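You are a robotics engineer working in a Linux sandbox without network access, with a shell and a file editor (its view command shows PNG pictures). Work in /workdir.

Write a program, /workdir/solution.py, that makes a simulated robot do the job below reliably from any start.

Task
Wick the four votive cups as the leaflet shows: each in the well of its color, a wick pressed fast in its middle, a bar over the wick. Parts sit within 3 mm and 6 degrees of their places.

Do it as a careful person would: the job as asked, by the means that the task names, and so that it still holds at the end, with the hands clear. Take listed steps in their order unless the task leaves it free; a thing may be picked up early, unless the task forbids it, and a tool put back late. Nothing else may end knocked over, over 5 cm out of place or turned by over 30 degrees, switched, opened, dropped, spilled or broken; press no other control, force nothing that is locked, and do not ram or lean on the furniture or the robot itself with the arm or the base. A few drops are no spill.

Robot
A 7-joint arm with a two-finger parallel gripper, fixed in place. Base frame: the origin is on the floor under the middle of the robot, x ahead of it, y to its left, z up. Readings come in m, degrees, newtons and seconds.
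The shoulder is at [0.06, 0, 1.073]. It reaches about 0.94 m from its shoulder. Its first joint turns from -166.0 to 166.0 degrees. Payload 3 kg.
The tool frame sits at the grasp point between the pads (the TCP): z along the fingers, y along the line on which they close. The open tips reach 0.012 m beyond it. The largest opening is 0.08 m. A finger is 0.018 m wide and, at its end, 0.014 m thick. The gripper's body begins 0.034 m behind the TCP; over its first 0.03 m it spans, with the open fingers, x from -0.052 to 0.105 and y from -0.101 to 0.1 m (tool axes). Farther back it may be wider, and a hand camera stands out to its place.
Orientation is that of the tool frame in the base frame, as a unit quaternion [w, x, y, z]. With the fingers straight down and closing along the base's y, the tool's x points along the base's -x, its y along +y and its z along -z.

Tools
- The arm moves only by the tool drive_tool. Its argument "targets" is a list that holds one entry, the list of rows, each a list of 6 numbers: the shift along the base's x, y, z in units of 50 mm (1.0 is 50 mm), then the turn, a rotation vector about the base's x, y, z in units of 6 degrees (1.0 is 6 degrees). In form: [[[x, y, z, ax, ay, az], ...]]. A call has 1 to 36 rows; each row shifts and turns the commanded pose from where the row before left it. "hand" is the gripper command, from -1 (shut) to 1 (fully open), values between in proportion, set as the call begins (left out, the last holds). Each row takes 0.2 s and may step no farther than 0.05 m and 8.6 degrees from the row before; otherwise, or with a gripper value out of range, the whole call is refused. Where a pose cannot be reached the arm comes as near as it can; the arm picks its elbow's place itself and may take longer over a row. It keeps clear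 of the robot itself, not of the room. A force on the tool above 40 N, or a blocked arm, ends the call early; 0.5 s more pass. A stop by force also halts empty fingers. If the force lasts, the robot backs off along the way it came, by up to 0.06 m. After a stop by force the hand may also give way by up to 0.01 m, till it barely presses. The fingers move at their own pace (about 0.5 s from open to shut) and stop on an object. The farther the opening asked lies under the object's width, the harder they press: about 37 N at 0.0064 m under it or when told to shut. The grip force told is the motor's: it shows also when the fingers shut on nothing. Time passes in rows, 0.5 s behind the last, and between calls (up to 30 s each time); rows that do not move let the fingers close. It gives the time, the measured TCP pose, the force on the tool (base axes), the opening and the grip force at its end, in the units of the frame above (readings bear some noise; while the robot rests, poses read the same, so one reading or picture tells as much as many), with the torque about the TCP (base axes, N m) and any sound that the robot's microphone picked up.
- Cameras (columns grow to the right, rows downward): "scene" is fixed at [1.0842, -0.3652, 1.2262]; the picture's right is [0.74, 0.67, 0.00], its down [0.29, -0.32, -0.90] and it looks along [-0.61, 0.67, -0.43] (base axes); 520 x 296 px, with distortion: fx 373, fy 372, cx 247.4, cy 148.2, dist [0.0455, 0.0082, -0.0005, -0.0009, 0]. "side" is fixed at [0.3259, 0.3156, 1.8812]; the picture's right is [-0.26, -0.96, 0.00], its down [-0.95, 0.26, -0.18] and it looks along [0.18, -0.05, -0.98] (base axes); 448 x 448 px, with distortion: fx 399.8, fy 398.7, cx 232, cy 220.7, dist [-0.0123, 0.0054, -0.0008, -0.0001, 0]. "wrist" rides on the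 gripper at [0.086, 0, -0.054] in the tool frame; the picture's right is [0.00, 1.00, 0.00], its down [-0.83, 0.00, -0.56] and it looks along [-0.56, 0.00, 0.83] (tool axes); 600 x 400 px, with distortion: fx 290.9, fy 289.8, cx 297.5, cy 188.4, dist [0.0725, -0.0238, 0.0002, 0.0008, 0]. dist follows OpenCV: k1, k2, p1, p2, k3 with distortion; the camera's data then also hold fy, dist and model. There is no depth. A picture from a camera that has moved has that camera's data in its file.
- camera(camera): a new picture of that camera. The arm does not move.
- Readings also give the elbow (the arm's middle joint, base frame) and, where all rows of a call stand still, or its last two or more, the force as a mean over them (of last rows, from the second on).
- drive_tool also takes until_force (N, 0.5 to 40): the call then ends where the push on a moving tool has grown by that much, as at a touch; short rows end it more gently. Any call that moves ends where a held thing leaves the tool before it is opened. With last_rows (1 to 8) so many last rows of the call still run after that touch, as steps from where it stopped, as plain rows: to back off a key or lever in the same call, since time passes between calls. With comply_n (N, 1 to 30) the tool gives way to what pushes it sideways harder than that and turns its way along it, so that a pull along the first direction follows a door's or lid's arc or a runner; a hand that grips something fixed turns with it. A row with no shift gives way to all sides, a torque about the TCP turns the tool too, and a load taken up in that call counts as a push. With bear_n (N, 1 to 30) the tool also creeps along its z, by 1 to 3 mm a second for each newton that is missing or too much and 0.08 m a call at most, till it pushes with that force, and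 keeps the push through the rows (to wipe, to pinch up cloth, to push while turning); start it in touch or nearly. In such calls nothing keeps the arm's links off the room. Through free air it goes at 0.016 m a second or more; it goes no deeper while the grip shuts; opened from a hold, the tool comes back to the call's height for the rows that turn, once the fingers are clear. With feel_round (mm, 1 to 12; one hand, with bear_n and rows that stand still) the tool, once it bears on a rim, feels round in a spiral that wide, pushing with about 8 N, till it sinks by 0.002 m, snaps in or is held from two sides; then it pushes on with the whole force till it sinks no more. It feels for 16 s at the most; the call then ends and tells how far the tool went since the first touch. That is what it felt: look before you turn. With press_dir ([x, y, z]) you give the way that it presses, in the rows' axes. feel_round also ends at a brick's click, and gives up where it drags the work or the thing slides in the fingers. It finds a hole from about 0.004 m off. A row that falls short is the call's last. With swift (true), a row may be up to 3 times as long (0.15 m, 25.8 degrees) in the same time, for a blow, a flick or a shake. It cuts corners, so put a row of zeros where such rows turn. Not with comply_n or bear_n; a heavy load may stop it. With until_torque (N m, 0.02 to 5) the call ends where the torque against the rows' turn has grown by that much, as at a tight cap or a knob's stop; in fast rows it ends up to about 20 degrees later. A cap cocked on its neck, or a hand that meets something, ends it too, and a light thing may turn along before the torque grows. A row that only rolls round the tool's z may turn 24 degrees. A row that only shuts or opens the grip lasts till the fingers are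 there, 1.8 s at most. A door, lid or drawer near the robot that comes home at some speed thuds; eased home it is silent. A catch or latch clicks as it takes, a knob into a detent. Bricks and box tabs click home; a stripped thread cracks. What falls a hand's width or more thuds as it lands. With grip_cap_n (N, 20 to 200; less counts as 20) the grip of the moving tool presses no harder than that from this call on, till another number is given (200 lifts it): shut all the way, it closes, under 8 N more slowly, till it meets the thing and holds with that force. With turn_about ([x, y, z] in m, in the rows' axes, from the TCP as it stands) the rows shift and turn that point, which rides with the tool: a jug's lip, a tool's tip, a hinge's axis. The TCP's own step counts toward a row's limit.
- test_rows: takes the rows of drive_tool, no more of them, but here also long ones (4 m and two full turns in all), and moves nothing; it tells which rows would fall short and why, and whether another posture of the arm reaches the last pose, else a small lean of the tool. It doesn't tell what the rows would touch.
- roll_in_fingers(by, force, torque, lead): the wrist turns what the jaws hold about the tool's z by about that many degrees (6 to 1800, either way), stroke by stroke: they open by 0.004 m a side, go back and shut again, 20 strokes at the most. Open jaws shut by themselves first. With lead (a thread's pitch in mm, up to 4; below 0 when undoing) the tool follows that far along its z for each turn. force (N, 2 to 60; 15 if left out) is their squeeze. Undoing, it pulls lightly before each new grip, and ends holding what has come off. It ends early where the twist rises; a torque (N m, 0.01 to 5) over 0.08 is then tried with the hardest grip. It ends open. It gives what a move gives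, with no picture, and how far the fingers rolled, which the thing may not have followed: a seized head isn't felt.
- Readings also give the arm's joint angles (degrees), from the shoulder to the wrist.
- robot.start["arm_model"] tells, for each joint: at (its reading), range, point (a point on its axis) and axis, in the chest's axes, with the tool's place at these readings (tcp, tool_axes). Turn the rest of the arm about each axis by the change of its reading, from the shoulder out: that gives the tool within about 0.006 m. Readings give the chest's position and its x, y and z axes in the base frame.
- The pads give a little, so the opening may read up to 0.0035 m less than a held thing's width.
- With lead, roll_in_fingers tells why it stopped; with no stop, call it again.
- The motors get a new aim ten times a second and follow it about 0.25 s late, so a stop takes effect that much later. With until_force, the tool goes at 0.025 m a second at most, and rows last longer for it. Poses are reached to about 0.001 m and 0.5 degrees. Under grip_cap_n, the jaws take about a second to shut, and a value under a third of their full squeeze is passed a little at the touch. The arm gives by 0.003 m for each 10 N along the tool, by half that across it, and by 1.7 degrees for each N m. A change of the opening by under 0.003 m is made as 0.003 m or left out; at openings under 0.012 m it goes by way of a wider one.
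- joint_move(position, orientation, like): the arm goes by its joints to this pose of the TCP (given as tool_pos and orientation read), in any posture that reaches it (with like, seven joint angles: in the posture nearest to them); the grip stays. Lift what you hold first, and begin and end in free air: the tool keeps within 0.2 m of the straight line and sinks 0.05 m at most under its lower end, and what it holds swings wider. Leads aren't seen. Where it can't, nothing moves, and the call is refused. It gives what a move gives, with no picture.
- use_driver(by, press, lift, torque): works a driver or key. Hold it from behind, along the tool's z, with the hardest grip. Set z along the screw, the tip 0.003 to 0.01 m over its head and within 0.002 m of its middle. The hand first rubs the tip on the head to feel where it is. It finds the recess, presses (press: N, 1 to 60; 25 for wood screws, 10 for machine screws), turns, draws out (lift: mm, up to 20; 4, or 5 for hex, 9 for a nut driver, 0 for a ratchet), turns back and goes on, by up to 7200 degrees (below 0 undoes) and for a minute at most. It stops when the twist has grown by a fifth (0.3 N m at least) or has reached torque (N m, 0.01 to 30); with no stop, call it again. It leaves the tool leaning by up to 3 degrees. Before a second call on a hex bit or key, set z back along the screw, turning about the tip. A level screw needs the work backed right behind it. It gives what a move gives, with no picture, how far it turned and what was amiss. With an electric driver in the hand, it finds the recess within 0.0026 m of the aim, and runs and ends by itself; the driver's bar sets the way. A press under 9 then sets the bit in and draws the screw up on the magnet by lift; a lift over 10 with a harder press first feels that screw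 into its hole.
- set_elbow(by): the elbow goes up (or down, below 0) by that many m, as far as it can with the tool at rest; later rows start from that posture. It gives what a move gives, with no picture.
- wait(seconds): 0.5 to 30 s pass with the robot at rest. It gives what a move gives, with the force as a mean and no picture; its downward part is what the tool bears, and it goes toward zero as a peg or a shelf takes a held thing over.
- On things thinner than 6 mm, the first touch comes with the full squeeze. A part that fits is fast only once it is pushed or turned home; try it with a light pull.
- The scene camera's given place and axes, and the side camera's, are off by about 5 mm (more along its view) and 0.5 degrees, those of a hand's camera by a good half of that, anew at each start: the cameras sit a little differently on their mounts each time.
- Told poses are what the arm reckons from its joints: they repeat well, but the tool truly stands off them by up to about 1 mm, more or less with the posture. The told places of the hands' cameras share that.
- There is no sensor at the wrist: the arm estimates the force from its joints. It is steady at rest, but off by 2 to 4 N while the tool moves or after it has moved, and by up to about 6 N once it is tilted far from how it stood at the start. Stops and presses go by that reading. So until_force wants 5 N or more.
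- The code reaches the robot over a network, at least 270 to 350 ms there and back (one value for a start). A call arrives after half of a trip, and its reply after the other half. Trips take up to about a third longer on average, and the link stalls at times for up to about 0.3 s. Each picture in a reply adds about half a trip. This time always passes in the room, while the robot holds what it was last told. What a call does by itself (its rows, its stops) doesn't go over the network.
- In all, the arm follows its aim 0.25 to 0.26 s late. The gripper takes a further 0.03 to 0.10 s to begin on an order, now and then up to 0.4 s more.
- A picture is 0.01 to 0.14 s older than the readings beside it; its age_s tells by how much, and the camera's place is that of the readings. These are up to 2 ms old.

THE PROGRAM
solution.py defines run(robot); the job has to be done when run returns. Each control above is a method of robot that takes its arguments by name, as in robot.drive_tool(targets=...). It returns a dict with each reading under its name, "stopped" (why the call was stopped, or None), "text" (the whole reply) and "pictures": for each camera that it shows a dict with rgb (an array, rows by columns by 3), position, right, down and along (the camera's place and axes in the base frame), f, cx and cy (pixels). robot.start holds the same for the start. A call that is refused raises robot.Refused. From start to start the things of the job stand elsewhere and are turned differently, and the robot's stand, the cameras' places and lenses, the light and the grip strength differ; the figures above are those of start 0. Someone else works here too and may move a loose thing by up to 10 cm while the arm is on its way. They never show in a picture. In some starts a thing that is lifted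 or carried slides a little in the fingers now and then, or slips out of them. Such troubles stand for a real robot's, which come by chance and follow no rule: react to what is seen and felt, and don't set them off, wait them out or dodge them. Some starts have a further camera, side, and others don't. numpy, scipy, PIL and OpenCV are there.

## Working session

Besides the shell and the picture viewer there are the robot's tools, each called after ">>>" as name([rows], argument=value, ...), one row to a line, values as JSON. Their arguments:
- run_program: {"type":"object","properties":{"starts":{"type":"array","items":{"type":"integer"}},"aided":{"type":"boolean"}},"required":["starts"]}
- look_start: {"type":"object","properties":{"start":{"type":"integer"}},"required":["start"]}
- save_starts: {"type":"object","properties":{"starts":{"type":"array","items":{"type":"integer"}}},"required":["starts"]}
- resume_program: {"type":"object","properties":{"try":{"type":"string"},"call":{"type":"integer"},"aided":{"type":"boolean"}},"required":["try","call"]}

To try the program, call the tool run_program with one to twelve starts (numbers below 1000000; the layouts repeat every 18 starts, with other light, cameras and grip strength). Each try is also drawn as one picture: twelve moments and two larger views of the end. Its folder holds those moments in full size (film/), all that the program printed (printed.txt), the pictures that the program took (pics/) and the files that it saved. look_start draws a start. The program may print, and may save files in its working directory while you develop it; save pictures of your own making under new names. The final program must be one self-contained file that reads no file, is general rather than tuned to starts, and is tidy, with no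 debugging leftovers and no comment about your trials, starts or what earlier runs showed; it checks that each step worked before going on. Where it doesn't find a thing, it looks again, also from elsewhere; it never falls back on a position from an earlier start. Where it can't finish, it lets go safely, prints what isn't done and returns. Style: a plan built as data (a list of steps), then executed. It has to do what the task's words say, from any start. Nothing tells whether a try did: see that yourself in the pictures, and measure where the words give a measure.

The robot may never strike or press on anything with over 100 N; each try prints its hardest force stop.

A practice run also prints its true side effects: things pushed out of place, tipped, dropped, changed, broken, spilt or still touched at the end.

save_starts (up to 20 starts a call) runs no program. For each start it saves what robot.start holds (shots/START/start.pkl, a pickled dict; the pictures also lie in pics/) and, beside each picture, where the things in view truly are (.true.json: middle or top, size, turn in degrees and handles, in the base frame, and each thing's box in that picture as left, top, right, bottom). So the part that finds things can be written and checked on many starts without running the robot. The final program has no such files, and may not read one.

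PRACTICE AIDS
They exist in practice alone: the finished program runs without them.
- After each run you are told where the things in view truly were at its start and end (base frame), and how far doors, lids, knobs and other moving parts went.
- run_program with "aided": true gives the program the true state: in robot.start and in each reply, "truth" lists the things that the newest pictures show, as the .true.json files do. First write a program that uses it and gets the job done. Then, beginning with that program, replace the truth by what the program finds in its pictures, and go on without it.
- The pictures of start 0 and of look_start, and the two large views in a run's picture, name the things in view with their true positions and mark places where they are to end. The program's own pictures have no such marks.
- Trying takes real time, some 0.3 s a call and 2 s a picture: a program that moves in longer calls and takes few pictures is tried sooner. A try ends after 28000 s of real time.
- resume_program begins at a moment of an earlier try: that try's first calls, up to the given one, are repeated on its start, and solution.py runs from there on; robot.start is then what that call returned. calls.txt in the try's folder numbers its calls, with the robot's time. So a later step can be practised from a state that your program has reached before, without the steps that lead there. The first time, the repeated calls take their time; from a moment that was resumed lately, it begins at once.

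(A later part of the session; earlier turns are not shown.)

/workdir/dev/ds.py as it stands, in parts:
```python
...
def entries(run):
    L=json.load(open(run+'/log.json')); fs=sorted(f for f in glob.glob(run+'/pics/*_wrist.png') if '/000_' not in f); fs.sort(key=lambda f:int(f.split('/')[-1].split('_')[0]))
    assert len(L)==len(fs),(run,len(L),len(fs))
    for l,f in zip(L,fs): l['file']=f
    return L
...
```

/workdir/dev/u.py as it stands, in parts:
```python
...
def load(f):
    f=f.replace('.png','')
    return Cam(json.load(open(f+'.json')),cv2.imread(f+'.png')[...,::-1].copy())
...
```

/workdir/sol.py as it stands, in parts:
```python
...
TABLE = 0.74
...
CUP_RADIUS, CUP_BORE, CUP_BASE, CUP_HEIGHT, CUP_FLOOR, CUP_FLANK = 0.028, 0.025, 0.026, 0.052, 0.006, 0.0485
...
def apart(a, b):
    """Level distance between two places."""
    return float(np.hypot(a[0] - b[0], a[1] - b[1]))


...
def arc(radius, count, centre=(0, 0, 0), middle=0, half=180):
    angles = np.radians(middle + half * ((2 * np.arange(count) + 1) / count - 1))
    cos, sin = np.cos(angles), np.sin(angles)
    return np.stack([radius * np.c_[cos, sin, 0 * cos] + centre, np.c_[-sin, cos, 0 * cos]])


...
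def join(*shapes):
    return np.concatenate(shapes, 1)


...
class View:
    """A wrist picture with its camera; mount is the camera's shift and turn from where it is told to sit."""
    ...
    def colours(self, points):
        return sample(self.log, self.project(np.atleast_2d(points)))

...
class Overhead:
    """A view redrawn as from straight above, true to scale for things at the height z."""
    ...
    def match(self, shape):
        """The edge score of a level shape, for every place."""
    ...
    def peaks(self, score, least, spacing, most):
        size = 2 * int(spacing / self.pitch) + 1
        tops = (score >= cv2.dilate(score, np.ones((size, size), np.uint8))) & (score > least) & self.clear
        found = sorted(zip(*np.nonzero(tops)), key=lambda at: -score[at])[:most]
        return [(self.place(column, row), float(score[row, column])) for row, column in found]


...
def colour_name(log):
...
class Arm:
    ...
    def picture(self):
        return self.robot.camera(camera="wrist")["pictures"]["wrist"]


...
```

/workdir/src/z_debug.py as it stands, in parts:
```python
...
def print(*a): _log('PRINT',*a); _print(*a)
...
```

```bash
cd /workdir; cat > dev/t66.py <<'E'
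import pickle,numpy as np,sys
sys.path[:0]=['.','dev']; from sol import colour_name
np.set_printoptions(precision=2,suppress=True,linewidth=200)
R=pickle.load(open('dev/colours.pkl','rb'))
ch=lambda x:np.array([x[0]-x[1],x[2]-x[1]])
rows=[]
for r in R:
    L=[np.median([ch(x) for x in l],0) if l else np.full(2,np.nan) for l in r['L']]
    w=np.median([ch(x) for x in r['wood']],0); pl=np.median([ch(x) for x in r['PL']],0)
    rows.append((r['d'][5:],w,pl,L,[o for o,wh in zip(r['ok'],r['whole']) if wh],[''.join((colour_name(x) or '-')[0] for x in l) for l in r['L']]))
W=np.array([x[1] for x in rows]); P=np.array([x[2] for x in rows]); L=np.array([x[3] for x in rows])
pc=lambda a:np.nanpercentile(a,[0,2,10,50,90,98,100],axis=0).T
print('wood\n',pc(W),'\nplate\n',pc(P))
for i in range(4): print('slot',i,'\n',pc(L[:,i]),'\n rel plate\n',pc(L[:,i]-P),'\n rel wood\n',pc(L[:,i]-W))
rows.sort(key=lambda x:np.mean(np.array(x[4])>0.45))
for x in rows[:14]: print(x[0],x[1],x[2],np.array(x[3]).ravel(),x[4],x[5])
print()
for x in rows:
    if any(len(set(s))>1 for s in x[5]): print(x[0],x[1],x[2],np.array(x[3]).ravel(),x[5])
E
python3 dev/t66.py
```

```text
wood
 [[ 0.03  0.05  0.08  0.11  0.14  0.17  0.18]
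 [-0.25 -0.23 -0.21 -0.18 -0.14 -0.13 -0.09]] 
plate
 [[-0.04 -0.02  0.    0.04  0.07  0.1   0.11]
 [-0.1  -0.09 -0.08 -0.04 -0.01  0.    0.05]]
slot 0 
 [[-0.04 -0.03 -0.    0.02  0.05  0.09  0.13]
 [-0.14 -0.11 -0.09 -0.05 -0.01 -0.    0.01]] 
 rel plate
 [[-0.06 -0.05 -0.04 -0.02  0.02  0.02  0.03]
 [-0.04 -0.04 -0.04 -0.01  0.02  0.04  0.05]] 
 rel wood
 [[-0.14 -0.12 -0.11 -0.09 -0.05 -0.05 -0.05]
 [ 0.09  0.1   0.1   0.12  0.16  0.18  0.19]]
slot 1 
 [[-0.23 -0.21 -0.2  -0.16 -0.11 -0.09 -0.06]
 [-0.36 -0.34 -0.31 -0.27 -0.22 -0.18 -0.04]] 
 rel plate
 [[-0.22 -0.22 -0.21 -0.2  -0.17 -0.14 -0.05]
 [-0.26 -0.26 -0.25 -0.23 -0.2  -0.17 -0.04]] 
 rel wood
 [[-0.29 -0.29 -0.28 -0.27 -0.24 -0.22 -0.11]
 [-0.12 -0.12 -0.11 -0.09 -0.06 -0.03  0.09]]
slot 2 
 [[-0.21 -0.19 -0.17 -0.12 -0.07 -0.04 -0.02]
 [ 0.05  0.08  0.11  0.15  0.2   0.22  0.24]] 
 rel plate
 [[-0.21 -0.19 -0.18 -0.15 -0.12 -0.1  -0.03]
 [ 0.06  0.15  0.17  0.2   0.22  0.23  0.24]] 
 rel wood
 [[-0.28 -0.27 -0.25 -0.23 -0.2  -0.17 -0.1 ]
 [ 0.18  0.29  0.31  0.33  0.35  0.37  0.37]]
slot 3 
 [[ 0.04  0.35  0.41  0.5   0.63  0.69  0.7 ]
 [-0.2  -0.17 -0.14 -0.1  -0.06 -0.04  0.02]] 
 rel plate
 [[ 0.08  0.31  0.37  0.47  0.6   0.64  0.66]
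 [-0.12 -0.1  -0.09 -0.06 -0.04 -0.03  0.  ]] 
 rel wood
 [[0.01 0.24 0.29 0.4  0.53 0.57 0.59]
 [0.02 0.03 0.04 0.08 0.1  0.11 0.13]]
056_start219 [ 0.1  -0.15] [ 0.03 -0.02] [ 0.01 -0.01 -0.17 -0.24 -0.14  0.18  0.5  -0.08] [0.42, -0.0] ['wwwww', 'gg', 'bbb', 'r']
062_start313 [ 0.03 -0.13] [-0.04 -0.01] [-0.04 -0.01 -0.09 -0.04 -0.07  0.05  0.04 -0.  ] [-0.0, -0.0, -0.0, -0.0, -0.0] ['wwwwwww', 'wwwwww', 'wbbbw', 'wwwwww']
040_start88 [ 0.05 -0.14] [-0.03  0.  ] [-0.04 -0.02 -0.19 -0.18 -0.15  0.16  0.38 -0.04] [0.43, -0.0, 0.52, -0.0, -0.0] ['wwwww', 'wwwgw', 'bbbbbb', '-------']
059_start255 [ 0.12 -0.18] [ 0.05 -0.04] [ 0.02 -0.04 -0.14 -0.25 -0.11  0.13  0.46 -0.1 ] [-0.0, 0.73] ['www', 'gggg', 'b', 'rr']
040_start84 [ 0.05 -0.16] [-0.02 -0.02] [-0.03 -0.03 -0.23 -0.27 -0.19  0.18  0.5  -0.11] [-0.0, -0.0, -0.0, 0.69, 0.77, 0.72, 0.86, 0.87, 0.81] ['wwwww', 'ggggggggg', 'bbbbbbbbb', '---rrrrrr']
049_start136 [ 0.05 -0.14] [-0.02 -0.  ] [-0.03 -0.03 -0.21 -0.23 -0.18  0.19  0.6  -0.09] [0.72, -0.0, -0.0, 0.79, 0.89, 0.9, 0.83] ['wwwwwww', 'wggggggg', 'bbbbbbbb', 'rrrrrr']
052_start165 [ 0.08 -0.15] [ 0.01 -0.02] [ 0.   -0.01 -0.17 -0.22 -0.2   0.22  0.57 -0.09] [-0.0, 0.75, 0.88, 0.7, 0.78] ['wwwww', 'ggwggg', 'bbbbbbb', 'rrrr']
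057_start226 [ 0.06 -0.14] [-0.01 -0.01] [-0.02  0.01 -0.23 -0.26 -0.21  0.22  0.61 -0.11] [0.69, 0.79, 0.75, -0.0, 0.86, 0.88, 0.8] ['wwwwwww', 'gggggggg', 'bbbbbbbb', 'rrrrr']
059_start252 [ 0.13 -0.2 ] [ 0.06 -0.06] [ 0.02 -0.05 -0.11 -0.26 -0.09  0.13  0.5  -0.12] [0.71, -0.0, 0.76, 0.84, 0.68, 0.7, 0.8] ['wwwwwww', 'gggggggg', 'bbbbbbb', 'rrr']
035_start54 [ 0.12 -0.18] [ 0.04 -0.04] [ 0.   -0.02 -0.14 -0.26 -0.13  0.17  0.56 -0.12] [0.62, 0.72, 0.81, 0.66, 0.67] ['wwwww', 'ggggggg', 'bbbbbb', 'rr']
035_start58 [ 0.13 -0.18] [ 0.06 -0.05] [ 0.04 -0.06 -0.15 -0.29 -0.1   0.16  0.49 -0.09] [0.8, 0.83, 0.88, 0.73, 0.75, 0.77] ['wwwwww', 'ggggggg', 'bbbbbbb', 'rr-rrrr']
035_start59 [ 0.11 -0.23] [ 0.04 -0.08] [ 0.01 -0.05 -0.15 -0.31 -0.11  0.08  0.42 -0.14] [0.76, 0.8, 0.8, 0.76, 0.74] ['wwww', 'gggggg', 'bbbbbbb', 'r---r-r']
035_start68 [ 0.14 -0.21] [ 0.07 -0.06] [ 0.04 -0.09 -0.14 -0.3  -0.07  0.11  0.47 -0.11] [0.77, 0.64, 0.77, 0.65, 0.72, 0.75, 0.8] ['wwww', 'ggggggg', 'wbbbbbb', '-r-rrr']
041_start72 [ 0.1  -0.16] [ 0.02 -0.02] [ 0.   -0.01 -0.19 -0.27 -0.17  0.21  0.6  -0.11] [0.78, 0.84, 0.68, 0.73, 0.79] ['wwwwww', 'ggggggg', 'bbbbbbb', 'rr']

062_start313 [ 0.03 -0.13] [-0.04 -0.01] [-0.04 -0.01 -0.09 -0.04 -0.07  0.05  0.04 -0.  ] ['wwwwwww', 'wwwwww', 'wbbbw', 'wwwwww']
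040_start88 [ 0.05 -0.14] [-0.03  0.  ] [-0.04 -0.02 -0.19 -0.18 -0.15  0.16  0.38 -0.04] ['wwwww', 'wwwgw', 'bbbbbb', '-------']
040_start84 [ 0.05 -0.16] [-0.02 -0.02] [-0.03 -0.03 -0.23 -0.27 -0.19  0.18  0.5  -0.11] ['wwwww', 'ggggggggg', 'bbbbbbbbb', '---rrrrrr']
049_start136 [ 0.05 -0.14] [-0.02 -0.  ] [-0.03 -0.03 -0.21 -0.23 -0.18  0.19  0.6  -0.09] ['wwwwwww', 'wggggggg', 'bbbbbbbb', 'rrrrrr']
052_start165 [ 0.08 -0.15] [ 0.01 -0.02] [ 0.   -0.01 -0.17 -0.22 -0.2   0.22  0.57 -0.09] ['wwwww', 'ggwggg', 'bbbbbbb', 'rrrr']
035_start58 [ 0.13 -0.18] [ 0.06 -0.05] [ 0.04 -0.06 -0.15 -0.29 -0.1   0.16  0.49 -0.09] ['wwwwww', 'ggggggg', 'bbbbbbb', 'rr-rrrr']
035_start59 [ 0.11 -0.23] [ 0.04 -0.08] [ 0.01 -0.05 -0.15 -0.31 -0.11  0.08  0.42 -0.14] ['wwww', 'gggggg', 'bbbbbbb', 'r---r-r']
035_start68 [ 0.14 -0.21] [ 0.07 -0.06] [ 0.04 -0.09 -0.14 -0.3  -0.07  0.11  0.47 -0.11] ['wwww', 'ggggggg', 'wbbbbbb', '-r-rrr']
041_start76 [ 0.09 -0.17] [ 0.02 -0.03] [ 0.03 -0.07 -0.2  -0.28 -0.14  0.17  0.49 -0.09] ['wwwwww', 'gggggggg', 'bbbbbbbb', '--rrrr']
037_start77 [ 0.12 -0.22] [ 0.05 -0.08] [ 0.01 -0.04 -0.13 -0.3  -0.07  0.1   0.41 -0.12] ['wwww', 'gggggg', 'bbbbbb', '--r-r-']
039_start80 [ 0.18 -0.25] [ 0.11 -0.1 ] [ 0.13 -0.14 -0.09 -0.36 -0.05  0.1   0.58 -0.17] ['wwwwwwww', 'gggggggg', 'bbwbbbbbb', 'rrrrrr']
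037_start85 [ 0.1  -0.15] [ 0.03 -0.02] [ 0.04 -0.03 -0.14 -0.23 -0.12  0.18  0.51 -0.08] ['wwwwwwww', 'gggggggg', 'bbbbbbbb', 'r-rrrr']
041_start86 [ 0.11 -0.16] [ 0.03 -0.02] [ 0.01 -0.01 -0.17 -0.25 -0.16  0.21  0.64 -0.11] ['wwwww', 'gwgggggg', 'bbbbbbbbb', 'rrrrrrrr']
041_start74 [ 0.1  -0.19] [ 0.03 -0.05] [ 0.01 -0.05 -0.12 -0.23 -0.09  0.11  0.48 -0.11] ['wwwwww', 'wggggggg', 'wbbbbbbb', '-r-r-rrrr']
040_start83 [ 0.12 -0.19] [ 0.05 -0.05] [ 0.06 -0.08 -0.15 -0.3  -0.11  0.13  0.5  -0.11] ['wwwwwww', 'gggggggg', 'bbbbbbbb', '-rrrrrr']
040_start75 [ 0.09 -0.15] [ 0.03 -0.02] [ 0.02 -0.05 -0.18 -0.26 -0.13  0.18  0.44 -0.07] ['wwwwwww', 'ggggg', 'bbbbbbbb', '---rr']
041_start92 [ 0.14 -0.19] [ 0.06 -0.06] [ 0.03 -0.04 -0.1  -0.24 -0.07  0.11  0.5  -0.11] ['wwww', 'wgggggg', 'wwbbbbb', '-rrrrrrr']
042_start109 [ 0.08 -0.14] [ 0.01 -0.01] [ 0.   -0.02 -0.18 -0.23 -0.17  0.2   0.66 -0.11] ['wwwwwww', 'gwgggggg', 'bbbbbbb', 'rrrrrr']
042_start110 [ 0.09 -0.15] [ 0.02 -0.02] [ 0.01 -0.02 -0.14 -0.2  -0.12  0.16  0.51 -0.08] ['wwwww', 'wggggwwg', 'bbbbbbbb', '-r-r-rrrr']
042_start113 [ 0.09 -0.15] [ 0.02 -0.01] [ 0.   -0.   -0.16 -0.22 -0.1   0.16  0.31 -0.04] ['wwww', 'gwgggggg', 'bbbbbbbb', '-----w-']
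042_start114 [ 0.1  -0.15] [ 0.02 -0.  ] [ 0.01 -0.02 -0.17 -0.23 -0.13  0.2   0.55 -0.07] ['wwwwwwwww', 'gwwwgggg', 'bbbbbbbb', 'r-rrr']
042_start115 [ 0.14 -0.2 ] [ 0.07 -0.06] [ 0.07 -0.09 -0.1  -0.27 -0.06  0.12  0.49 -0.11] ['wwwwwww', 'gggwgggg', 'bbwwbbbb', '-rr-rrr']
042_start116 [ 0.09 -0.14] [ 0.01 -0.01] [ 0.04 -0.05 -0.17 -0.23 -0.15  0.2   0.49 -0.05] ['wwwwwwww', 'gggwggggg', 'bbbbbbbb', '--rrr']
042_start117 [ 0.08 -0.16] [ 0.   -0.02] [-0.01 -0.02 -0.18 -0.23 -0.14  0.16  0.47 -0.09] ['wwww', 'ggwggggg', 'bbbbbbbb', '-r--rrrr']
042_start119 [ 0.1  -0.19] [ 0.02 -0.05] [ 0.04 -0.09 -0.17 -0.29 -0.12  0.13  0.5  -0.11] ['wwwwwwww', 'gggggggg', 'bbbbbbbb', 'r---rrrr']
045_start120 [ 0.08 -0.17] [ 0.   -0.04] [-0.01 -0.02 -0.19 -0.27 -0.13  0.15  0.51 -0.11] ['wwwwww', 'ggggggggg', 'bbbbbbbbb', '----rrrrr']
045_start121 [ 0.1  -0.13] [0.03 0.01] [ 0.   -0.   -0.17 -0.22 -0.13  0.22  0.53 -0.06] ['wwwwwww', 'ggwgggg', 'bbbbbbb', 'rrrrr']
045_start122 [ 0.09 -0.15] [ 0.01 -0.01] [-0.01 -0.   -0.18 -0.23 -0.15  0.18  0.57 -0.09] ['wwwww', 'wwgggggg', 'bbbbbbbb', '-r-rrrr']
043_start123 [ 0.11 -0.2 ] [ 0.04 -0.06] [ 0.02 -0.07 -0.16 -0.29 -0.07  0.09  0.36 -0.09] ['wwwwwww', 'gggggggg', 'bbwbbbbb', '-------']
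045_start124 [ 0.11 -0.19] [ 0.04 -0.05] [ 0.06 -0.08 -0.16 -0.3  -0.13  0.16  0.59 -0.13] ['wwwww', 'gggggggg', 'bbbbbbbb', '-rr-rrrr']
043_start125 [ 0.07 -0.15] [ 0.   -0.01] [ 0.01 -0.05 -0.2  -0.25 -0.15  0.18  0.39 -0.05] ['wwwwww', 'gggggggg', 'bbbbbbb', '--r--']
043_start127 [ 0.1  -0.14] [ 0.03 -0.01] [ 0.04 -0.04 -0.17 -0.25 -0.16  0.21  0.69 -0.1 ] ['wwwwwww', 'gggggggg', 'bbbbbbbb', 'r-rrrr']
045_start128 [ 0.09 -0.19] [ 0.02 -0.05] [ 0.   -0.02 -0.2  -0.3  -0.17  0.16  0.53 -0.12] ['wwwww', 'gggggg', 'bbbbbbb', 'rr--rrrr']
043_start129 [ 0.09 -0.18] [ 0.02 -0.06] [ 0.   -0.03 -0.19 -0.28 -0.12  0.13  0.52 -0.13] ['wwww', 'ggggg', 'bbbbbbbb', '-rr']
044_start131 [ 0.11 -0.2 ] [ 0.04 -0.06] [ 0.01 -0.03 -0.17 -0.3  -0.13  0.14  0.47 -0.12] ['ww', 'gggggggg', 'bbbbbbbb', 'rr--rrr']
049_start132 [ 0.12 -0.21] [ 0.05 -0.07] [ 0.02 -0.07 -0.09 -0.24 -0.04  0.06  0.41 -0.11] ['wwwwwwwww', 'wwwggggg', 'wwwbbbww', '--rr--']
049_start133 [ 0.11 -0.2 ] [ 0.04 -0.06] [ 0.06 -0.09 -0.14 -0.28 -0.1   0.12  0.51 -0.11] ['wwwwwwww', 'gggggggg', 'bbbbbbbb', '--r-rrr']
049_start134 [ 0.12 -0.19] [ 0.05 -0.05] [ 0.07 -0.09 -0.13 -0.28 -0.07  0.11  0.4  -0.08] ['wwwwwww', 'gggggggg', 'bwbbbbbb', '--r--']
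049_start135 [ 0.09 -0.18] [ 0.02 -0.04] [ 0.01 -0.02 -0.14 -0.23 -0.11  0.13  0.47 -0.1 ] ['www', 'gwwggggg', 'bbbbbbbb', '----rrrrr']
049_start137 [ 0.15 -0.21] [ 0.08 -0.07] [ 0.1  -0.11 -0.12 -0.34 -0.07  0.12  0.58 -0.14] ['wwwwwww', 'gggggggg', 'wbbbbbbb', 'rrrrrrr']
049_start138 [ 0.11 -0.17] [ 0.04 -0.03] [ 0.   -0.02 -0.16 -0.26 -0.14  0.18  0.61 -0.11] ['wwwwww', 'gggggggg', 'bbbbbbbb', 'r--rrrrr']
049_start140 [ 0.08 -0.18] [ 0.01 -0.04] [-0.   -0.03 -0.19 -0.28 -0.19  0.19  0.62 -0.14] ['wwww', 'gwgggggg', 'bbbbbbbb', 'rrrrrrr']
049_start141 [ 0.11 -0.19] [ 0.04 -0.05] [ 0.01 -0.07 -0.16 -0.28 -0.09  0.13  0.38 -0.08] ['wwwwwwww', 'gggggggg', 'bbbbbbbb', '---r---']
054_start143 [ 0.11 -0.19] [ 0.04 -0.06] [ 0.03 -0.05 -0.13 -0.25 -0.1   0.13  0.47 -0.1 ] ['wwwwww', 'gggggggg', 'bbbbbbb', '--rrr']
054_start145 [ 0.12 -0.17] [ 0.05 -0.04] [ 0.02 -0.05 -0.11 -0.22 -0.13  0.16  0.7  -0.14] ['wwwwwww', 'gggwgggg', 'bbbbbbbb', 'rrrrrr']
054_start148 [ 0.11 -0.19] [ 0.04 -0.05] [ 0.04 -0.08 -0.18 -0.31 -0.1   0.12  0.41 -0.1 ] ['wwwwwww', 'ggggggggg', 'bbbbbbbb', '--r---']
054_start149 [ 0.08 -0.09] [0.01 0.05] [ 0.    0.   -0.2  -0.18 -0.14  0.24  0.37  0.02] ['wwwww', 'wwwwwggw', 'bbbbbbbb', '-----r-r']
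054_start151 [ 0.13 -0.23] [ 0.06 -0.09] [ 0.03 -0.11 -0.13 -0.33 -0.09  0.12  0.55 -0.16] ['wwwwwww', 'gggggggg', 'bbbbbbb', '-rrrrrr']
054_start152 [ 0.1  -0.15] [ 0.03 -0.01] [ 0.05 -0.05 -0.11 -0.19 -0.1   0.17  0.48 -0.05] ['wwwwwwww', 'wwwwwgggg', 'bbbbbbbb', 'r--rr']
052_start155 [ 0.07 -0.16] [-0.   -0.03] [ 0.01 -0.06 -0.21 -0.29 -0.17  0.17  0.5  -0.09] ['wwwwwww', 'ggggggggg', 'bbbbbbbb', '--rrrrr']
052_start157 [ 0.06 -0.13] [-0.01  0.01] [-0.   -0.02 -0.2  -0.21 -0.16  0.21  0.5  -0.05] ['wwwwwwww', 'gwwwgggw', 'bbbbbbbb', '--rrr']
051_start158 [ 0.12 -0.22] [ 0.04 -0.07] [ 0.03 -0.1  -0.15 -0.31 -0.1   0.11  0.46 -0.14] ['wwwwww', 'gggggggg', 'bbbbbbbb', '-r-rrrr']
052_start159 [ 0.14 -0.19] [ 0.06 -0.05] [ 0.06 -0.08 -0.14 -0.29 -0.07  0.13  0.47 -0.1 ] ['wwwwwww', 'gggggggg', 'bbbbbbbb', '--r-rrr']
052_start160 [ 0.1  -0.18] [ 0.03 -0.05] [ 0.01 -0.07 -0.17 -0.29 -0.11  0.13  0.46 -0.1 ] ['wwwww', 'ggggggg', 'bbbbbbbb', 'rr-rrrrr']
052_start161 [ 0.11 -0.19] [ 0.04 -0.05] [ 0.03 -0.06 -0.13 -0.24 -0.1   0.14  0.52 -0.1 ] ['wwwwww', 'gggggggg', 'bbbbbbb', '-rrrr']
051_start163 [ 0.1  -0.14] [ 0.03 -0.02] [ 0.01 -0.01 -0.14 -0.21 -0.12  0.17  0.61 -0.1 ] ['wwwwwww', 'wgwggggg', 'bbbbbbbb', 'rr-rrrr']
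052_start164 [ 0.1  -0.16] [ 0.03 -0.03] [ 0.01 -0.02 -0.17 -0.26 -0.11  0.14  0.5  -0.09] ['wwwww', 'ggggggg', 'bbbbbbb', 'rr-rrr']
056_start212 [ 0.08 -0.16] [ 0.   -0.02] [-0.   -0.   -0.2  -0.26 -0.15  0.17  0.39 -0.06] ['wwwwww', 'ggggggggg', 'bbbbbbbbb', '----r--r']
056_start213 [ 0.17 -0.21] [ 0.09 -0.07] [ 0.05 -0.1  -0.1  -0.3  -0.02  0.09  0.42 -0.1 ] ['wwwwwwww', 'gggggggg', 'wwwwbbbb', '----rrrr']
056_start214 [ 0.07 -0.18] [ 0.   -0.04] [-0.   -0.06 -0.19 -0.27 -0.14  0.15  0.48 -0.1 ] ['wwwww', 'gggggggg', 'bbbbbbbb', '--rrrrrrr']
056_start215 [ 0.12 -0.19] [ 0.05 -0.05] [ 0.01 -0.02 -0.15 -0.29 -0.1   0.15  0.48 -0.1 ] ['wwwwww', 'gggggggg', 'bbbbbbb', '--rrr']
056_start217 [ 0.17 -0.19] [ 0.1  -0.06] [ 0.06 -0.08 -0.06 -0.24 -0.05  0.14  0.7  -0.14] ['wwwwwww', 'gwgwgwgg', 'bbbbbbbb', 'rrrrrr']
056_start218 [ 0.08 -0.17] [ 0.01 -0.03] [ 0.01 -0.03 -0.19 -0.26 -0.15  0.16  0.43 -0.09] ['wwwwww', 'gggggggg', 'bbbbbbbb', '-----rrrr']
056_start220 [ 0.11 -0.21] [ 0.04 -0.08] [ 0.02 -0.09 -0.16 -0.32 -0.12  0.12  0.48 -0.13] ['wwwwwww', 'gggggggg', 'bbbbbbbb', 'rr-rrr']
056_start221 [ 0.11 -0.2 ] [ 0.04 -0.05] [ 0.02 -0.08 -0.16 -0.29 -0.11  0.13  0.43 -0.11] ['wwww', 'gggggggg', 'bbbbbbbb', '----r-r']
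056_start222 [ 0.13 -0.22] [ 0.05 -0.07] [ 0.03 -0.1  -0.09 -0.24 -0.05  0.07  0.45 -0.12] ['wwwwwwww', 'gwgggggg', 'wwwbbbbw', '---rrrr']
056_start223 [ 0.09 -0.16] [ 0.01 -0.03] [ 0.01 -0.04 -0.17 -0.25 -0.12  0.17  0.45 -0.08] ['wwwwwww', 'wggwgggg', 'bbbbbbbb', '---rrrr']
057_start224 [ 0.11 -0.16] [ 0.04 -0.02] [ 0.07 -0.07 -0.13 -0.25 -0.08  0.14  0.45 -0.06] ['wwwwwwww', 'ggggggggg', 'bbbbbbbb', '--rrr']
057_start225 [ 0.09 -0.18] [ 0.01 -0.04] [ 0.   -0.03 -0.11 -0.18 -0.09  0.11  0.42 -0.1 ] ['wwwww', 'wwwwwwg', 'bbbwbbbb', '----r-rr']
057_start227 [ 0.11 -0.14] [ 0.04 -0.01] [ 0.05 -0.04 -0.17 -0.26 -0.11  0.18  0.51 -0.07] ['wwwwwww', 'wwgggggg', 'bbbbbbbb', '-rrrrrr']
057_start231 [ 0.09 -0.14] [ 0.02 -0.  ] [ 0.03 -0.04 -0.19 -0.24 -0.11  0.18  0.38 -0.04] ['wwwwwww', 'gwgggggg', 'bbbbbbbb', '---r---']
057_start232 [ 0.08 -0.16] [ 0.01 -0.02] [ 0.01 -0.02 -0.2  -0.27 -0.15  0.18  0.53 -0.09] ['wwwww', 'gggggggg', 'bbbbbbbb', 'r-rrrrrr']
057_start233 [ 0.11 -0.21] [ 0.04 -0.07] [ 0.02 -0.05 -0.16 -0.3  -0.11  0.13  0.48 -0.11] ['wwwwww', 'gggggggg', 'bbbbbbb', '--rrr']
057_start234 [ 0.07 -0.14] [-0.01 -0.  ] [-0.    0.   -0.19 -0.2  -0.17  0.22  0.44 -0.06] ['wwwwwww', 'wgwggw', 'bbbbbbb', '--r']
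058_start236 [ 0.08 -0.14] [ 0.01 -0.01] [ 0.02 -0.04 -0.2  -0.25 -0.13  0.18  0.46 -0.06] ['wwwwww', 'ggggggg', 'bbbbbbbb', '---r-rrr']
058_start237 [ 0.09 -0.13] [ 0.02 -0.  ] [ 0.   -0.   -0.18 -0.24 -0.14  0.22  0.46 -0.05] ['wwwww', 'gggggg', 'bbbbbbb', 'r-']
058_start238 [ 0.12 -0.21] [ 0.05 -0.08] [ 0.02 -0.07 -0.17 -0.33 -0.1   0.13  0.5  -0.13] ['wwwwwww', 'ggggggggg', 'bbbbbbb', 'rr-rrrr']
058_start239 [ 0.12 -0.2 ] [ 0.04 -0.06] [ 0.02 -0.07 -0.15 -0.28 -0.08  0.11  0.42 -0.11] ['wwww', 'gggggggg', 'bbbbbbbbb', '----r-r']
058_start240 [ 0.1  -0.18] [ 0.02 -0.04] [ 0.04 -0.08 -0.16 -0.26 -0.14  0.16  0.54 -0.1 ] ['wwwwwwwww', 'gggggggg', 'bbbbbbbb', '-rrrrr']
058_start241 [ 0.08 -0.16] [ 0.01 -0.02] [ 0.01 -0.05 -0.2  -0.27 -0.15  0.18  0.44 -0.06] ['wwwwwww', 'gggggggg', 'bbbbbbbbb', 'r---r-r']
058_start242 [ 0.12 -0.15] [ 0.05 -0.01] [ 0.07 -0.05 -0.15 -0.25 -0.09  0.18  0.48 -0.04] ['wwwwwww', 'gggggggg', 'bbbbbbbb', 'r--rrr']
058_start243 [ 0.08 -0.16] [ 0.01 -0.02] [-0.   -0.01 -0.19 -0.26 -0.14  0.16  0.49 -0.09] ['www', 'gggggggg', 'bbbbbbbb', '-r--rrrr']
058_start245 [ 0.1  -0.19] [ 0.03 -0.05] [ 0.05 -0.09 -0.18 -0.31 -0.14  0.14  0.5  -0.11] ['wwwwwww', 'gggggggg', 'bbbbbbbb', '--rrrrr']
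060_start248 [ 0.09 -0.14] [ 0.02 -0.  ] [ 0.01 -0.01 -0.2  -0.25 -0.15  0.2   0.48 -0.06] ['wwwww', 'wwgggggg', 'bbbbbbbb', '-r-rr-r']
059_start249 [ 0.08 -0.17] [ 0.   -0.03] [ 0.03 -0.07 -0.2  -0.27 -0.12  0.14  0.37 -0.06] ['wwwwwww', 'gggggggg', 'bbbbbbbb', '--r----']
059_start250 [ 0.17 -0.22] [ 0.1  -0.08] [ 0.11 -0.12 -0.09 -0.31 -0.03  0.08  0.54 -0.14] ['wwwwww', 'gggggggg', 'wwwwbbbb', 'rr--rrrr']
060_start251 [ 0.13 -0.2 ] [ 0.06 -0.06] [ 0.04 -0.08 -0.14 -0.31 -0.1   0.14  0.42 -0.1 ] ['wwwwwww', 'gggggggg', 'bbbbbbb', 'r---r-r']
060_start254 [ 0.09 -0.18] [ 0.02 -0.05] [ 0.   -0.04 -0.17 -0.27 -0.12  0.13  0.49 -0.11] ['wwwww', 'ggggggg', 'bbbbbbbb', '-r--rrrrr']
060_start256 [ 0.11 -0.19] [ 0.04 -0.05] [ 0.04 -0.08 -0.15 -0.29 -0.1   0.15  0.49 -0.1 ] ['wwwwwww', 'ggggggggg', 'bbbbbbb', 'r--rrrr']
060_start257 [ 0.1 -0.2] [ 0.03 -0.06] [ 0.01 -0.08 -0.16 -0.29 -0.1   0.11  0.38 -0.1 ] ['www', 'gggggggg', 'bbbbbbbbb', '----r-r']
060_start258 [ 0.13 -0.15] [ 0.05 -0.01] [ 0.02 -0.03 -0.12 -0.21 -0.08  0.18  0.52 -0.07] ['wwwwwwww', 'gwwggggg', 'bbbbbbbb', 'r-rrrrr']
060_start259 [ 0.08 -0.18] [ 0.01 -0.04] [ 0.   -0.07 -0.18 -0.28 -0.17  0.18  0.49 -0.11] ['wwwwwww', 'gggggggg', 'bbbbbbb', '--rrrrr']
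060_start260 [ 0.09 -0.15] [ 0.02 -0.01] [ 0.04 -0.05 -0.16 -0.24 -0.13  0.2   0.48 -0.05] ['wwwwwww', 'gwwwgggg', 'bbbbbbb', '--rrr']
060_start263 [ 0.14 -0.22] [ 0.07 -0.08] [ 0.01 -0.08 -0.15 -0.34 -0.1   0.13  0.49 -0.14] ['wwwwwww', 'gggggggg', 'bbbbbbbb', 'r-rrr-r']
060_start264 [ 0.12 -0.2 ] [ 0.05 -0.06] [ 0.   -0.01 -0.17 -0.32 -0.13  0.15  0.62 -0.16] ['wwwww', 'gggggggg', 'bbbbbbbb', 'r--rrrrr']
062_start314 [ 0.07 -0.15] [-0.   -0.01] [ 0.02 -0.05 -0.2  -0.24 -0.15  0.18  0.44 -0.06] ['wwwwwww', 'ggggggggg', 'bbbbbbbb', 'r--rr-']
062_start315 [ 0.13 -0.2 ] [ 0.05 -0.06] [ 0.05 -0.08 -0.13 -0.27 -0.1   0.13  0.59 -0.14] ['wwww', 'ggggggg', 'bbbwbbbb', 'rrrrrrrr']
062_start317 [ 0.1  -0.19] [ 0.03 -0.05] [ 0.05 -0.09 -0.16 -0.29 -0.12  0.14  0.46 -0.1 ] ['wwwwwww', 'gggggggg', 'bbbbbbbb', '---rrrrr']
062_start318 [ 0.08 -0.16] [ 0.01 -0.02] [-0.   -0.04 -0.19 -0.25 -0.15  0.18  0.53 -0.09] ['wwwww', 'ggggggg', 'bbbbbbbb', '-r--rrrr']
062_start319 [ 0.05 -0.14] [-0.02 -0.  ] [-0.01 -0.04 -0.21 -0.23 -0.17  0.19  0.47 -0.07] ['wwwwwwww', 'ggwggggg', 'bbbbbbbb', 'r--rrr']
062_start321 [ 0.12 -0.22] [ 0.05 -0.08] [ 0.04 -0.1  -0.15 -0.32 -0.07  0.09  0.34 -0.11] ['wwwwwww', 'gggggggg', 'wwbbbbbb', '--r----']
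062_start322 [ 0.11 -0.15] [ 0.04 -0.02] [ 0.02 -0.03 -0.17 -0.26 -0.11  0.18  0.52 -0.07] ['wwwwww', 'ggggggg', 'bbbbbbbb', 'rr-rrrrr']
062_start323 [ 0.18 -0.24] [ 0.11 -0.1 ] [ 0.09 -0.12 -0.09 -0.34 -0.02  0.08  0.44 -0.14] ['wwwwww', 'ggwwgggg', 'wwwwbbww', '--r--']
```

```bash
cd /workdir; cat > dev/t67.py <<'E'
import sys,glob,json,pickle,numpy as np
sys.path[:0]=['.','dev']; import ds,sol
from sol import *
from multiprocessing import Pool
ch=lambda x:np.array([x[0]-x[1],x[2]-x[1]])
def one(r):
    d=r['d']; E=[e for e in ds.entries(d) if e['n']<=20]
    try: mount=np.array(json.load(open(d+'/mount.json')))
    except Exception: mount=np.zeros(6)
    F=[];C=[];W=[]
    for e in E:
        v=View(ds.picture(e['file']),mount,e['opening']); F.append(ch(np.median(v.log[v.clear==0],0))); W.append(ch(v.wood))
        o=Overhead(v,TABLE+CUP_HEIGHT)
        for place,s in o.peaks(o.match(join(arc(CUP_RADIUS,150),arc(CUP_BORE-0.0003,150))),0.72,0.02,12):
            t=[t for t in e['truth'] or [] if 'votive cup' in t['name'] and apart(t['centre'],place)<0.02]
            C.append((t[0]['name'].split()[0] if t else 'none',np.median(v.colours(arc(CUP_BORE-0.003,40,place)[0]),0),np.median(v.colours(arc(CUP_BORE+0.0015,40,place)[0]),0)))
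    return dict(r,F=np.array(F),W=np.array(W),C=C)
if __name__=='__main__':
    with Pool(2) as P: R=P.map(one,pickle.load(open('dev/colours.pkl','rb')))
    pickle.dump(R,open('dev/colours2.pkl','wb'))
E
time python3 dev/t67.py; cat > dev/t68.py <<'E'
import pickle,numpy as np,sys,collections
sys.path[:0]=['.','dev']; from sol import colour_name
np.set_printoptions(precision=3,suppress=True,linewidth=200)
R=pickle.load(open('dev/colours2.pkl','rb')); ch=lambda x:np.array([x[0]-x[1],x[2]-x[1]])
pc=lambda a:np.nanpercentile(a,[0,1,10,50,90,99,100],axis=0).T
P=[np.median([ch(x) for x in r['PL']],0) for r in R]
print('finger-plate per view\n',pc(np.concatenate([r['F']-p for r,p in zip(R,P)])))
print('wood-plate per view\n',pc(np.concatenate([r['W']-p for r,p in zip(R,P)])))
print('wood3-plate per start\n',pc([np.median(r['W'][:3],0)-p for r,p in zip(R,P)]))
print('woodall-plate per start\n',pc([np.median(r['W'],0)-p for r,p in zip(R,P)]))
print('finger\n',pc(np.concatenate([r['F'] for r in R])))
for c in ('white','green','blue','red','none'):
    X=[(x,r) for r in R for x in r['C'] if x[0]==c]
    if not X: continue
    print(c,len(X),collections.Counter(colour_name(x[1]) for x,r in X)); print(pc([ch(x[1]) for x,r in X])); print(' balanced\n',pc([ch(x[1])-np.median(r['W'],0)+[0.11,-0.18] for x,r in X]))
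E
python3 dev/t68.py
```

```text
finger-plate per view
 [[-0.048  0.     0.017  0.034  0.065  0.09   0.111]
 [-0.236 -0.154 -0.132 -0.081 -0.047 -0.019  0.044]]
wood-plate per view
 [[ 0.056  0.063  0.067  0.072  0.079  0.083  0.088]
 [-0.161 -0.151 -0.145 -0.137 -0.127 -0.119 -0.112]]
wood3-plate per start
 [[ 0.062  0.064  0.068  0.072  0.078  0.08   0.081]
 [-0.15  -0.147 -0.143 -0.138 -0.13  -0.123 -0.122]]
woodall-plate per start
 [[ 0.065  0.066  0.068  0.072  0.075  0.078  0.079]
 [-0.147 -0.145 -0.142 -0.137 -0.131 -0.125 -0.124]]
finger
 [[-0.038 -0.003  0.034  0.071  0.113  0.152  0.179]
 [-0.3   -0.219 -0.183 -0.123 -0.073 -0.033  0.041]]
white 463 Counter({'white': 463})
[[-0.015 -0.008  0.035  0.072  0.108  0.145  0.158]
 [-0.251 -0.201 -0.162 -0.121 -0.081 -0.048 -0.016]]
 balanced
 [[ 0.048  0.057  0.065  0.073  0.09   0.109  0.122]
 [-0.205 -0.186 -0.15  -0.116 -0.103 -0.094 -0.088]]
green 568 Counter({'green': 568})
[[-0.481 -0.425 -0.378 -0.324 -0.23  -0.175 -0.132]
 [-0.656 -0.629 -0.586 -0.521 -0.421 -0.314 -0.225]]
 balanced
 [[-0.41  -0.391 -0.363 -0.322 -0.237 -0.178 -0.13 ]
 [-0.644 -0.608 -0.572 -0.526 -0.438 -0.336 -0.278]]
blue 342 Counter({'blue': 342})
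[[-0.47  -0.44  -0.398 -0.337 -0.247 -0.107 -0.027]
 [ 0.177  0.206  0.278  0.344  0.405  0.442  0.454]]
 balanced
 [[-0.406 -0.398 -0.38  -0.339 -0.251 -0.111 -0.037]
 [ 0.214  0.231  0.283  0.341  0.384  0.408  0.427]]
red 552 Counter({'red': 552})
[[ 0.526  0.579  0.858  1.094  1.174  1.223  1.275]
 [-0.322 -0.288 -0.248 -0.191 -0.135 -0.079 -0.05 ]]
 balanced
 [[ 0.527  0.59   0.884  1.1    1.173  1.225  1.263]
 [-0.276 -0.256 -0.233 -0.202 -0.141 -0.102 -0.068]]
none 20 Counter({None: 18, 'white': 2})
[[ 0.106  0.107  0.149  0.192  0.23   0.276  0.285]
 [-0.579 -0.578 -0.534 -0.468 -0.384 -0.364 -0.361]]
 balanced
 [[ 0.11   0.112  0.153  0.193  0.221  0.239  0.24 ]
 [-0.549 -0.543 -0.514 -0.463 -0.399 -0.352 -0.342]]
real	1m31.012s
user	2m41.308s
sys	0m14.696s
```

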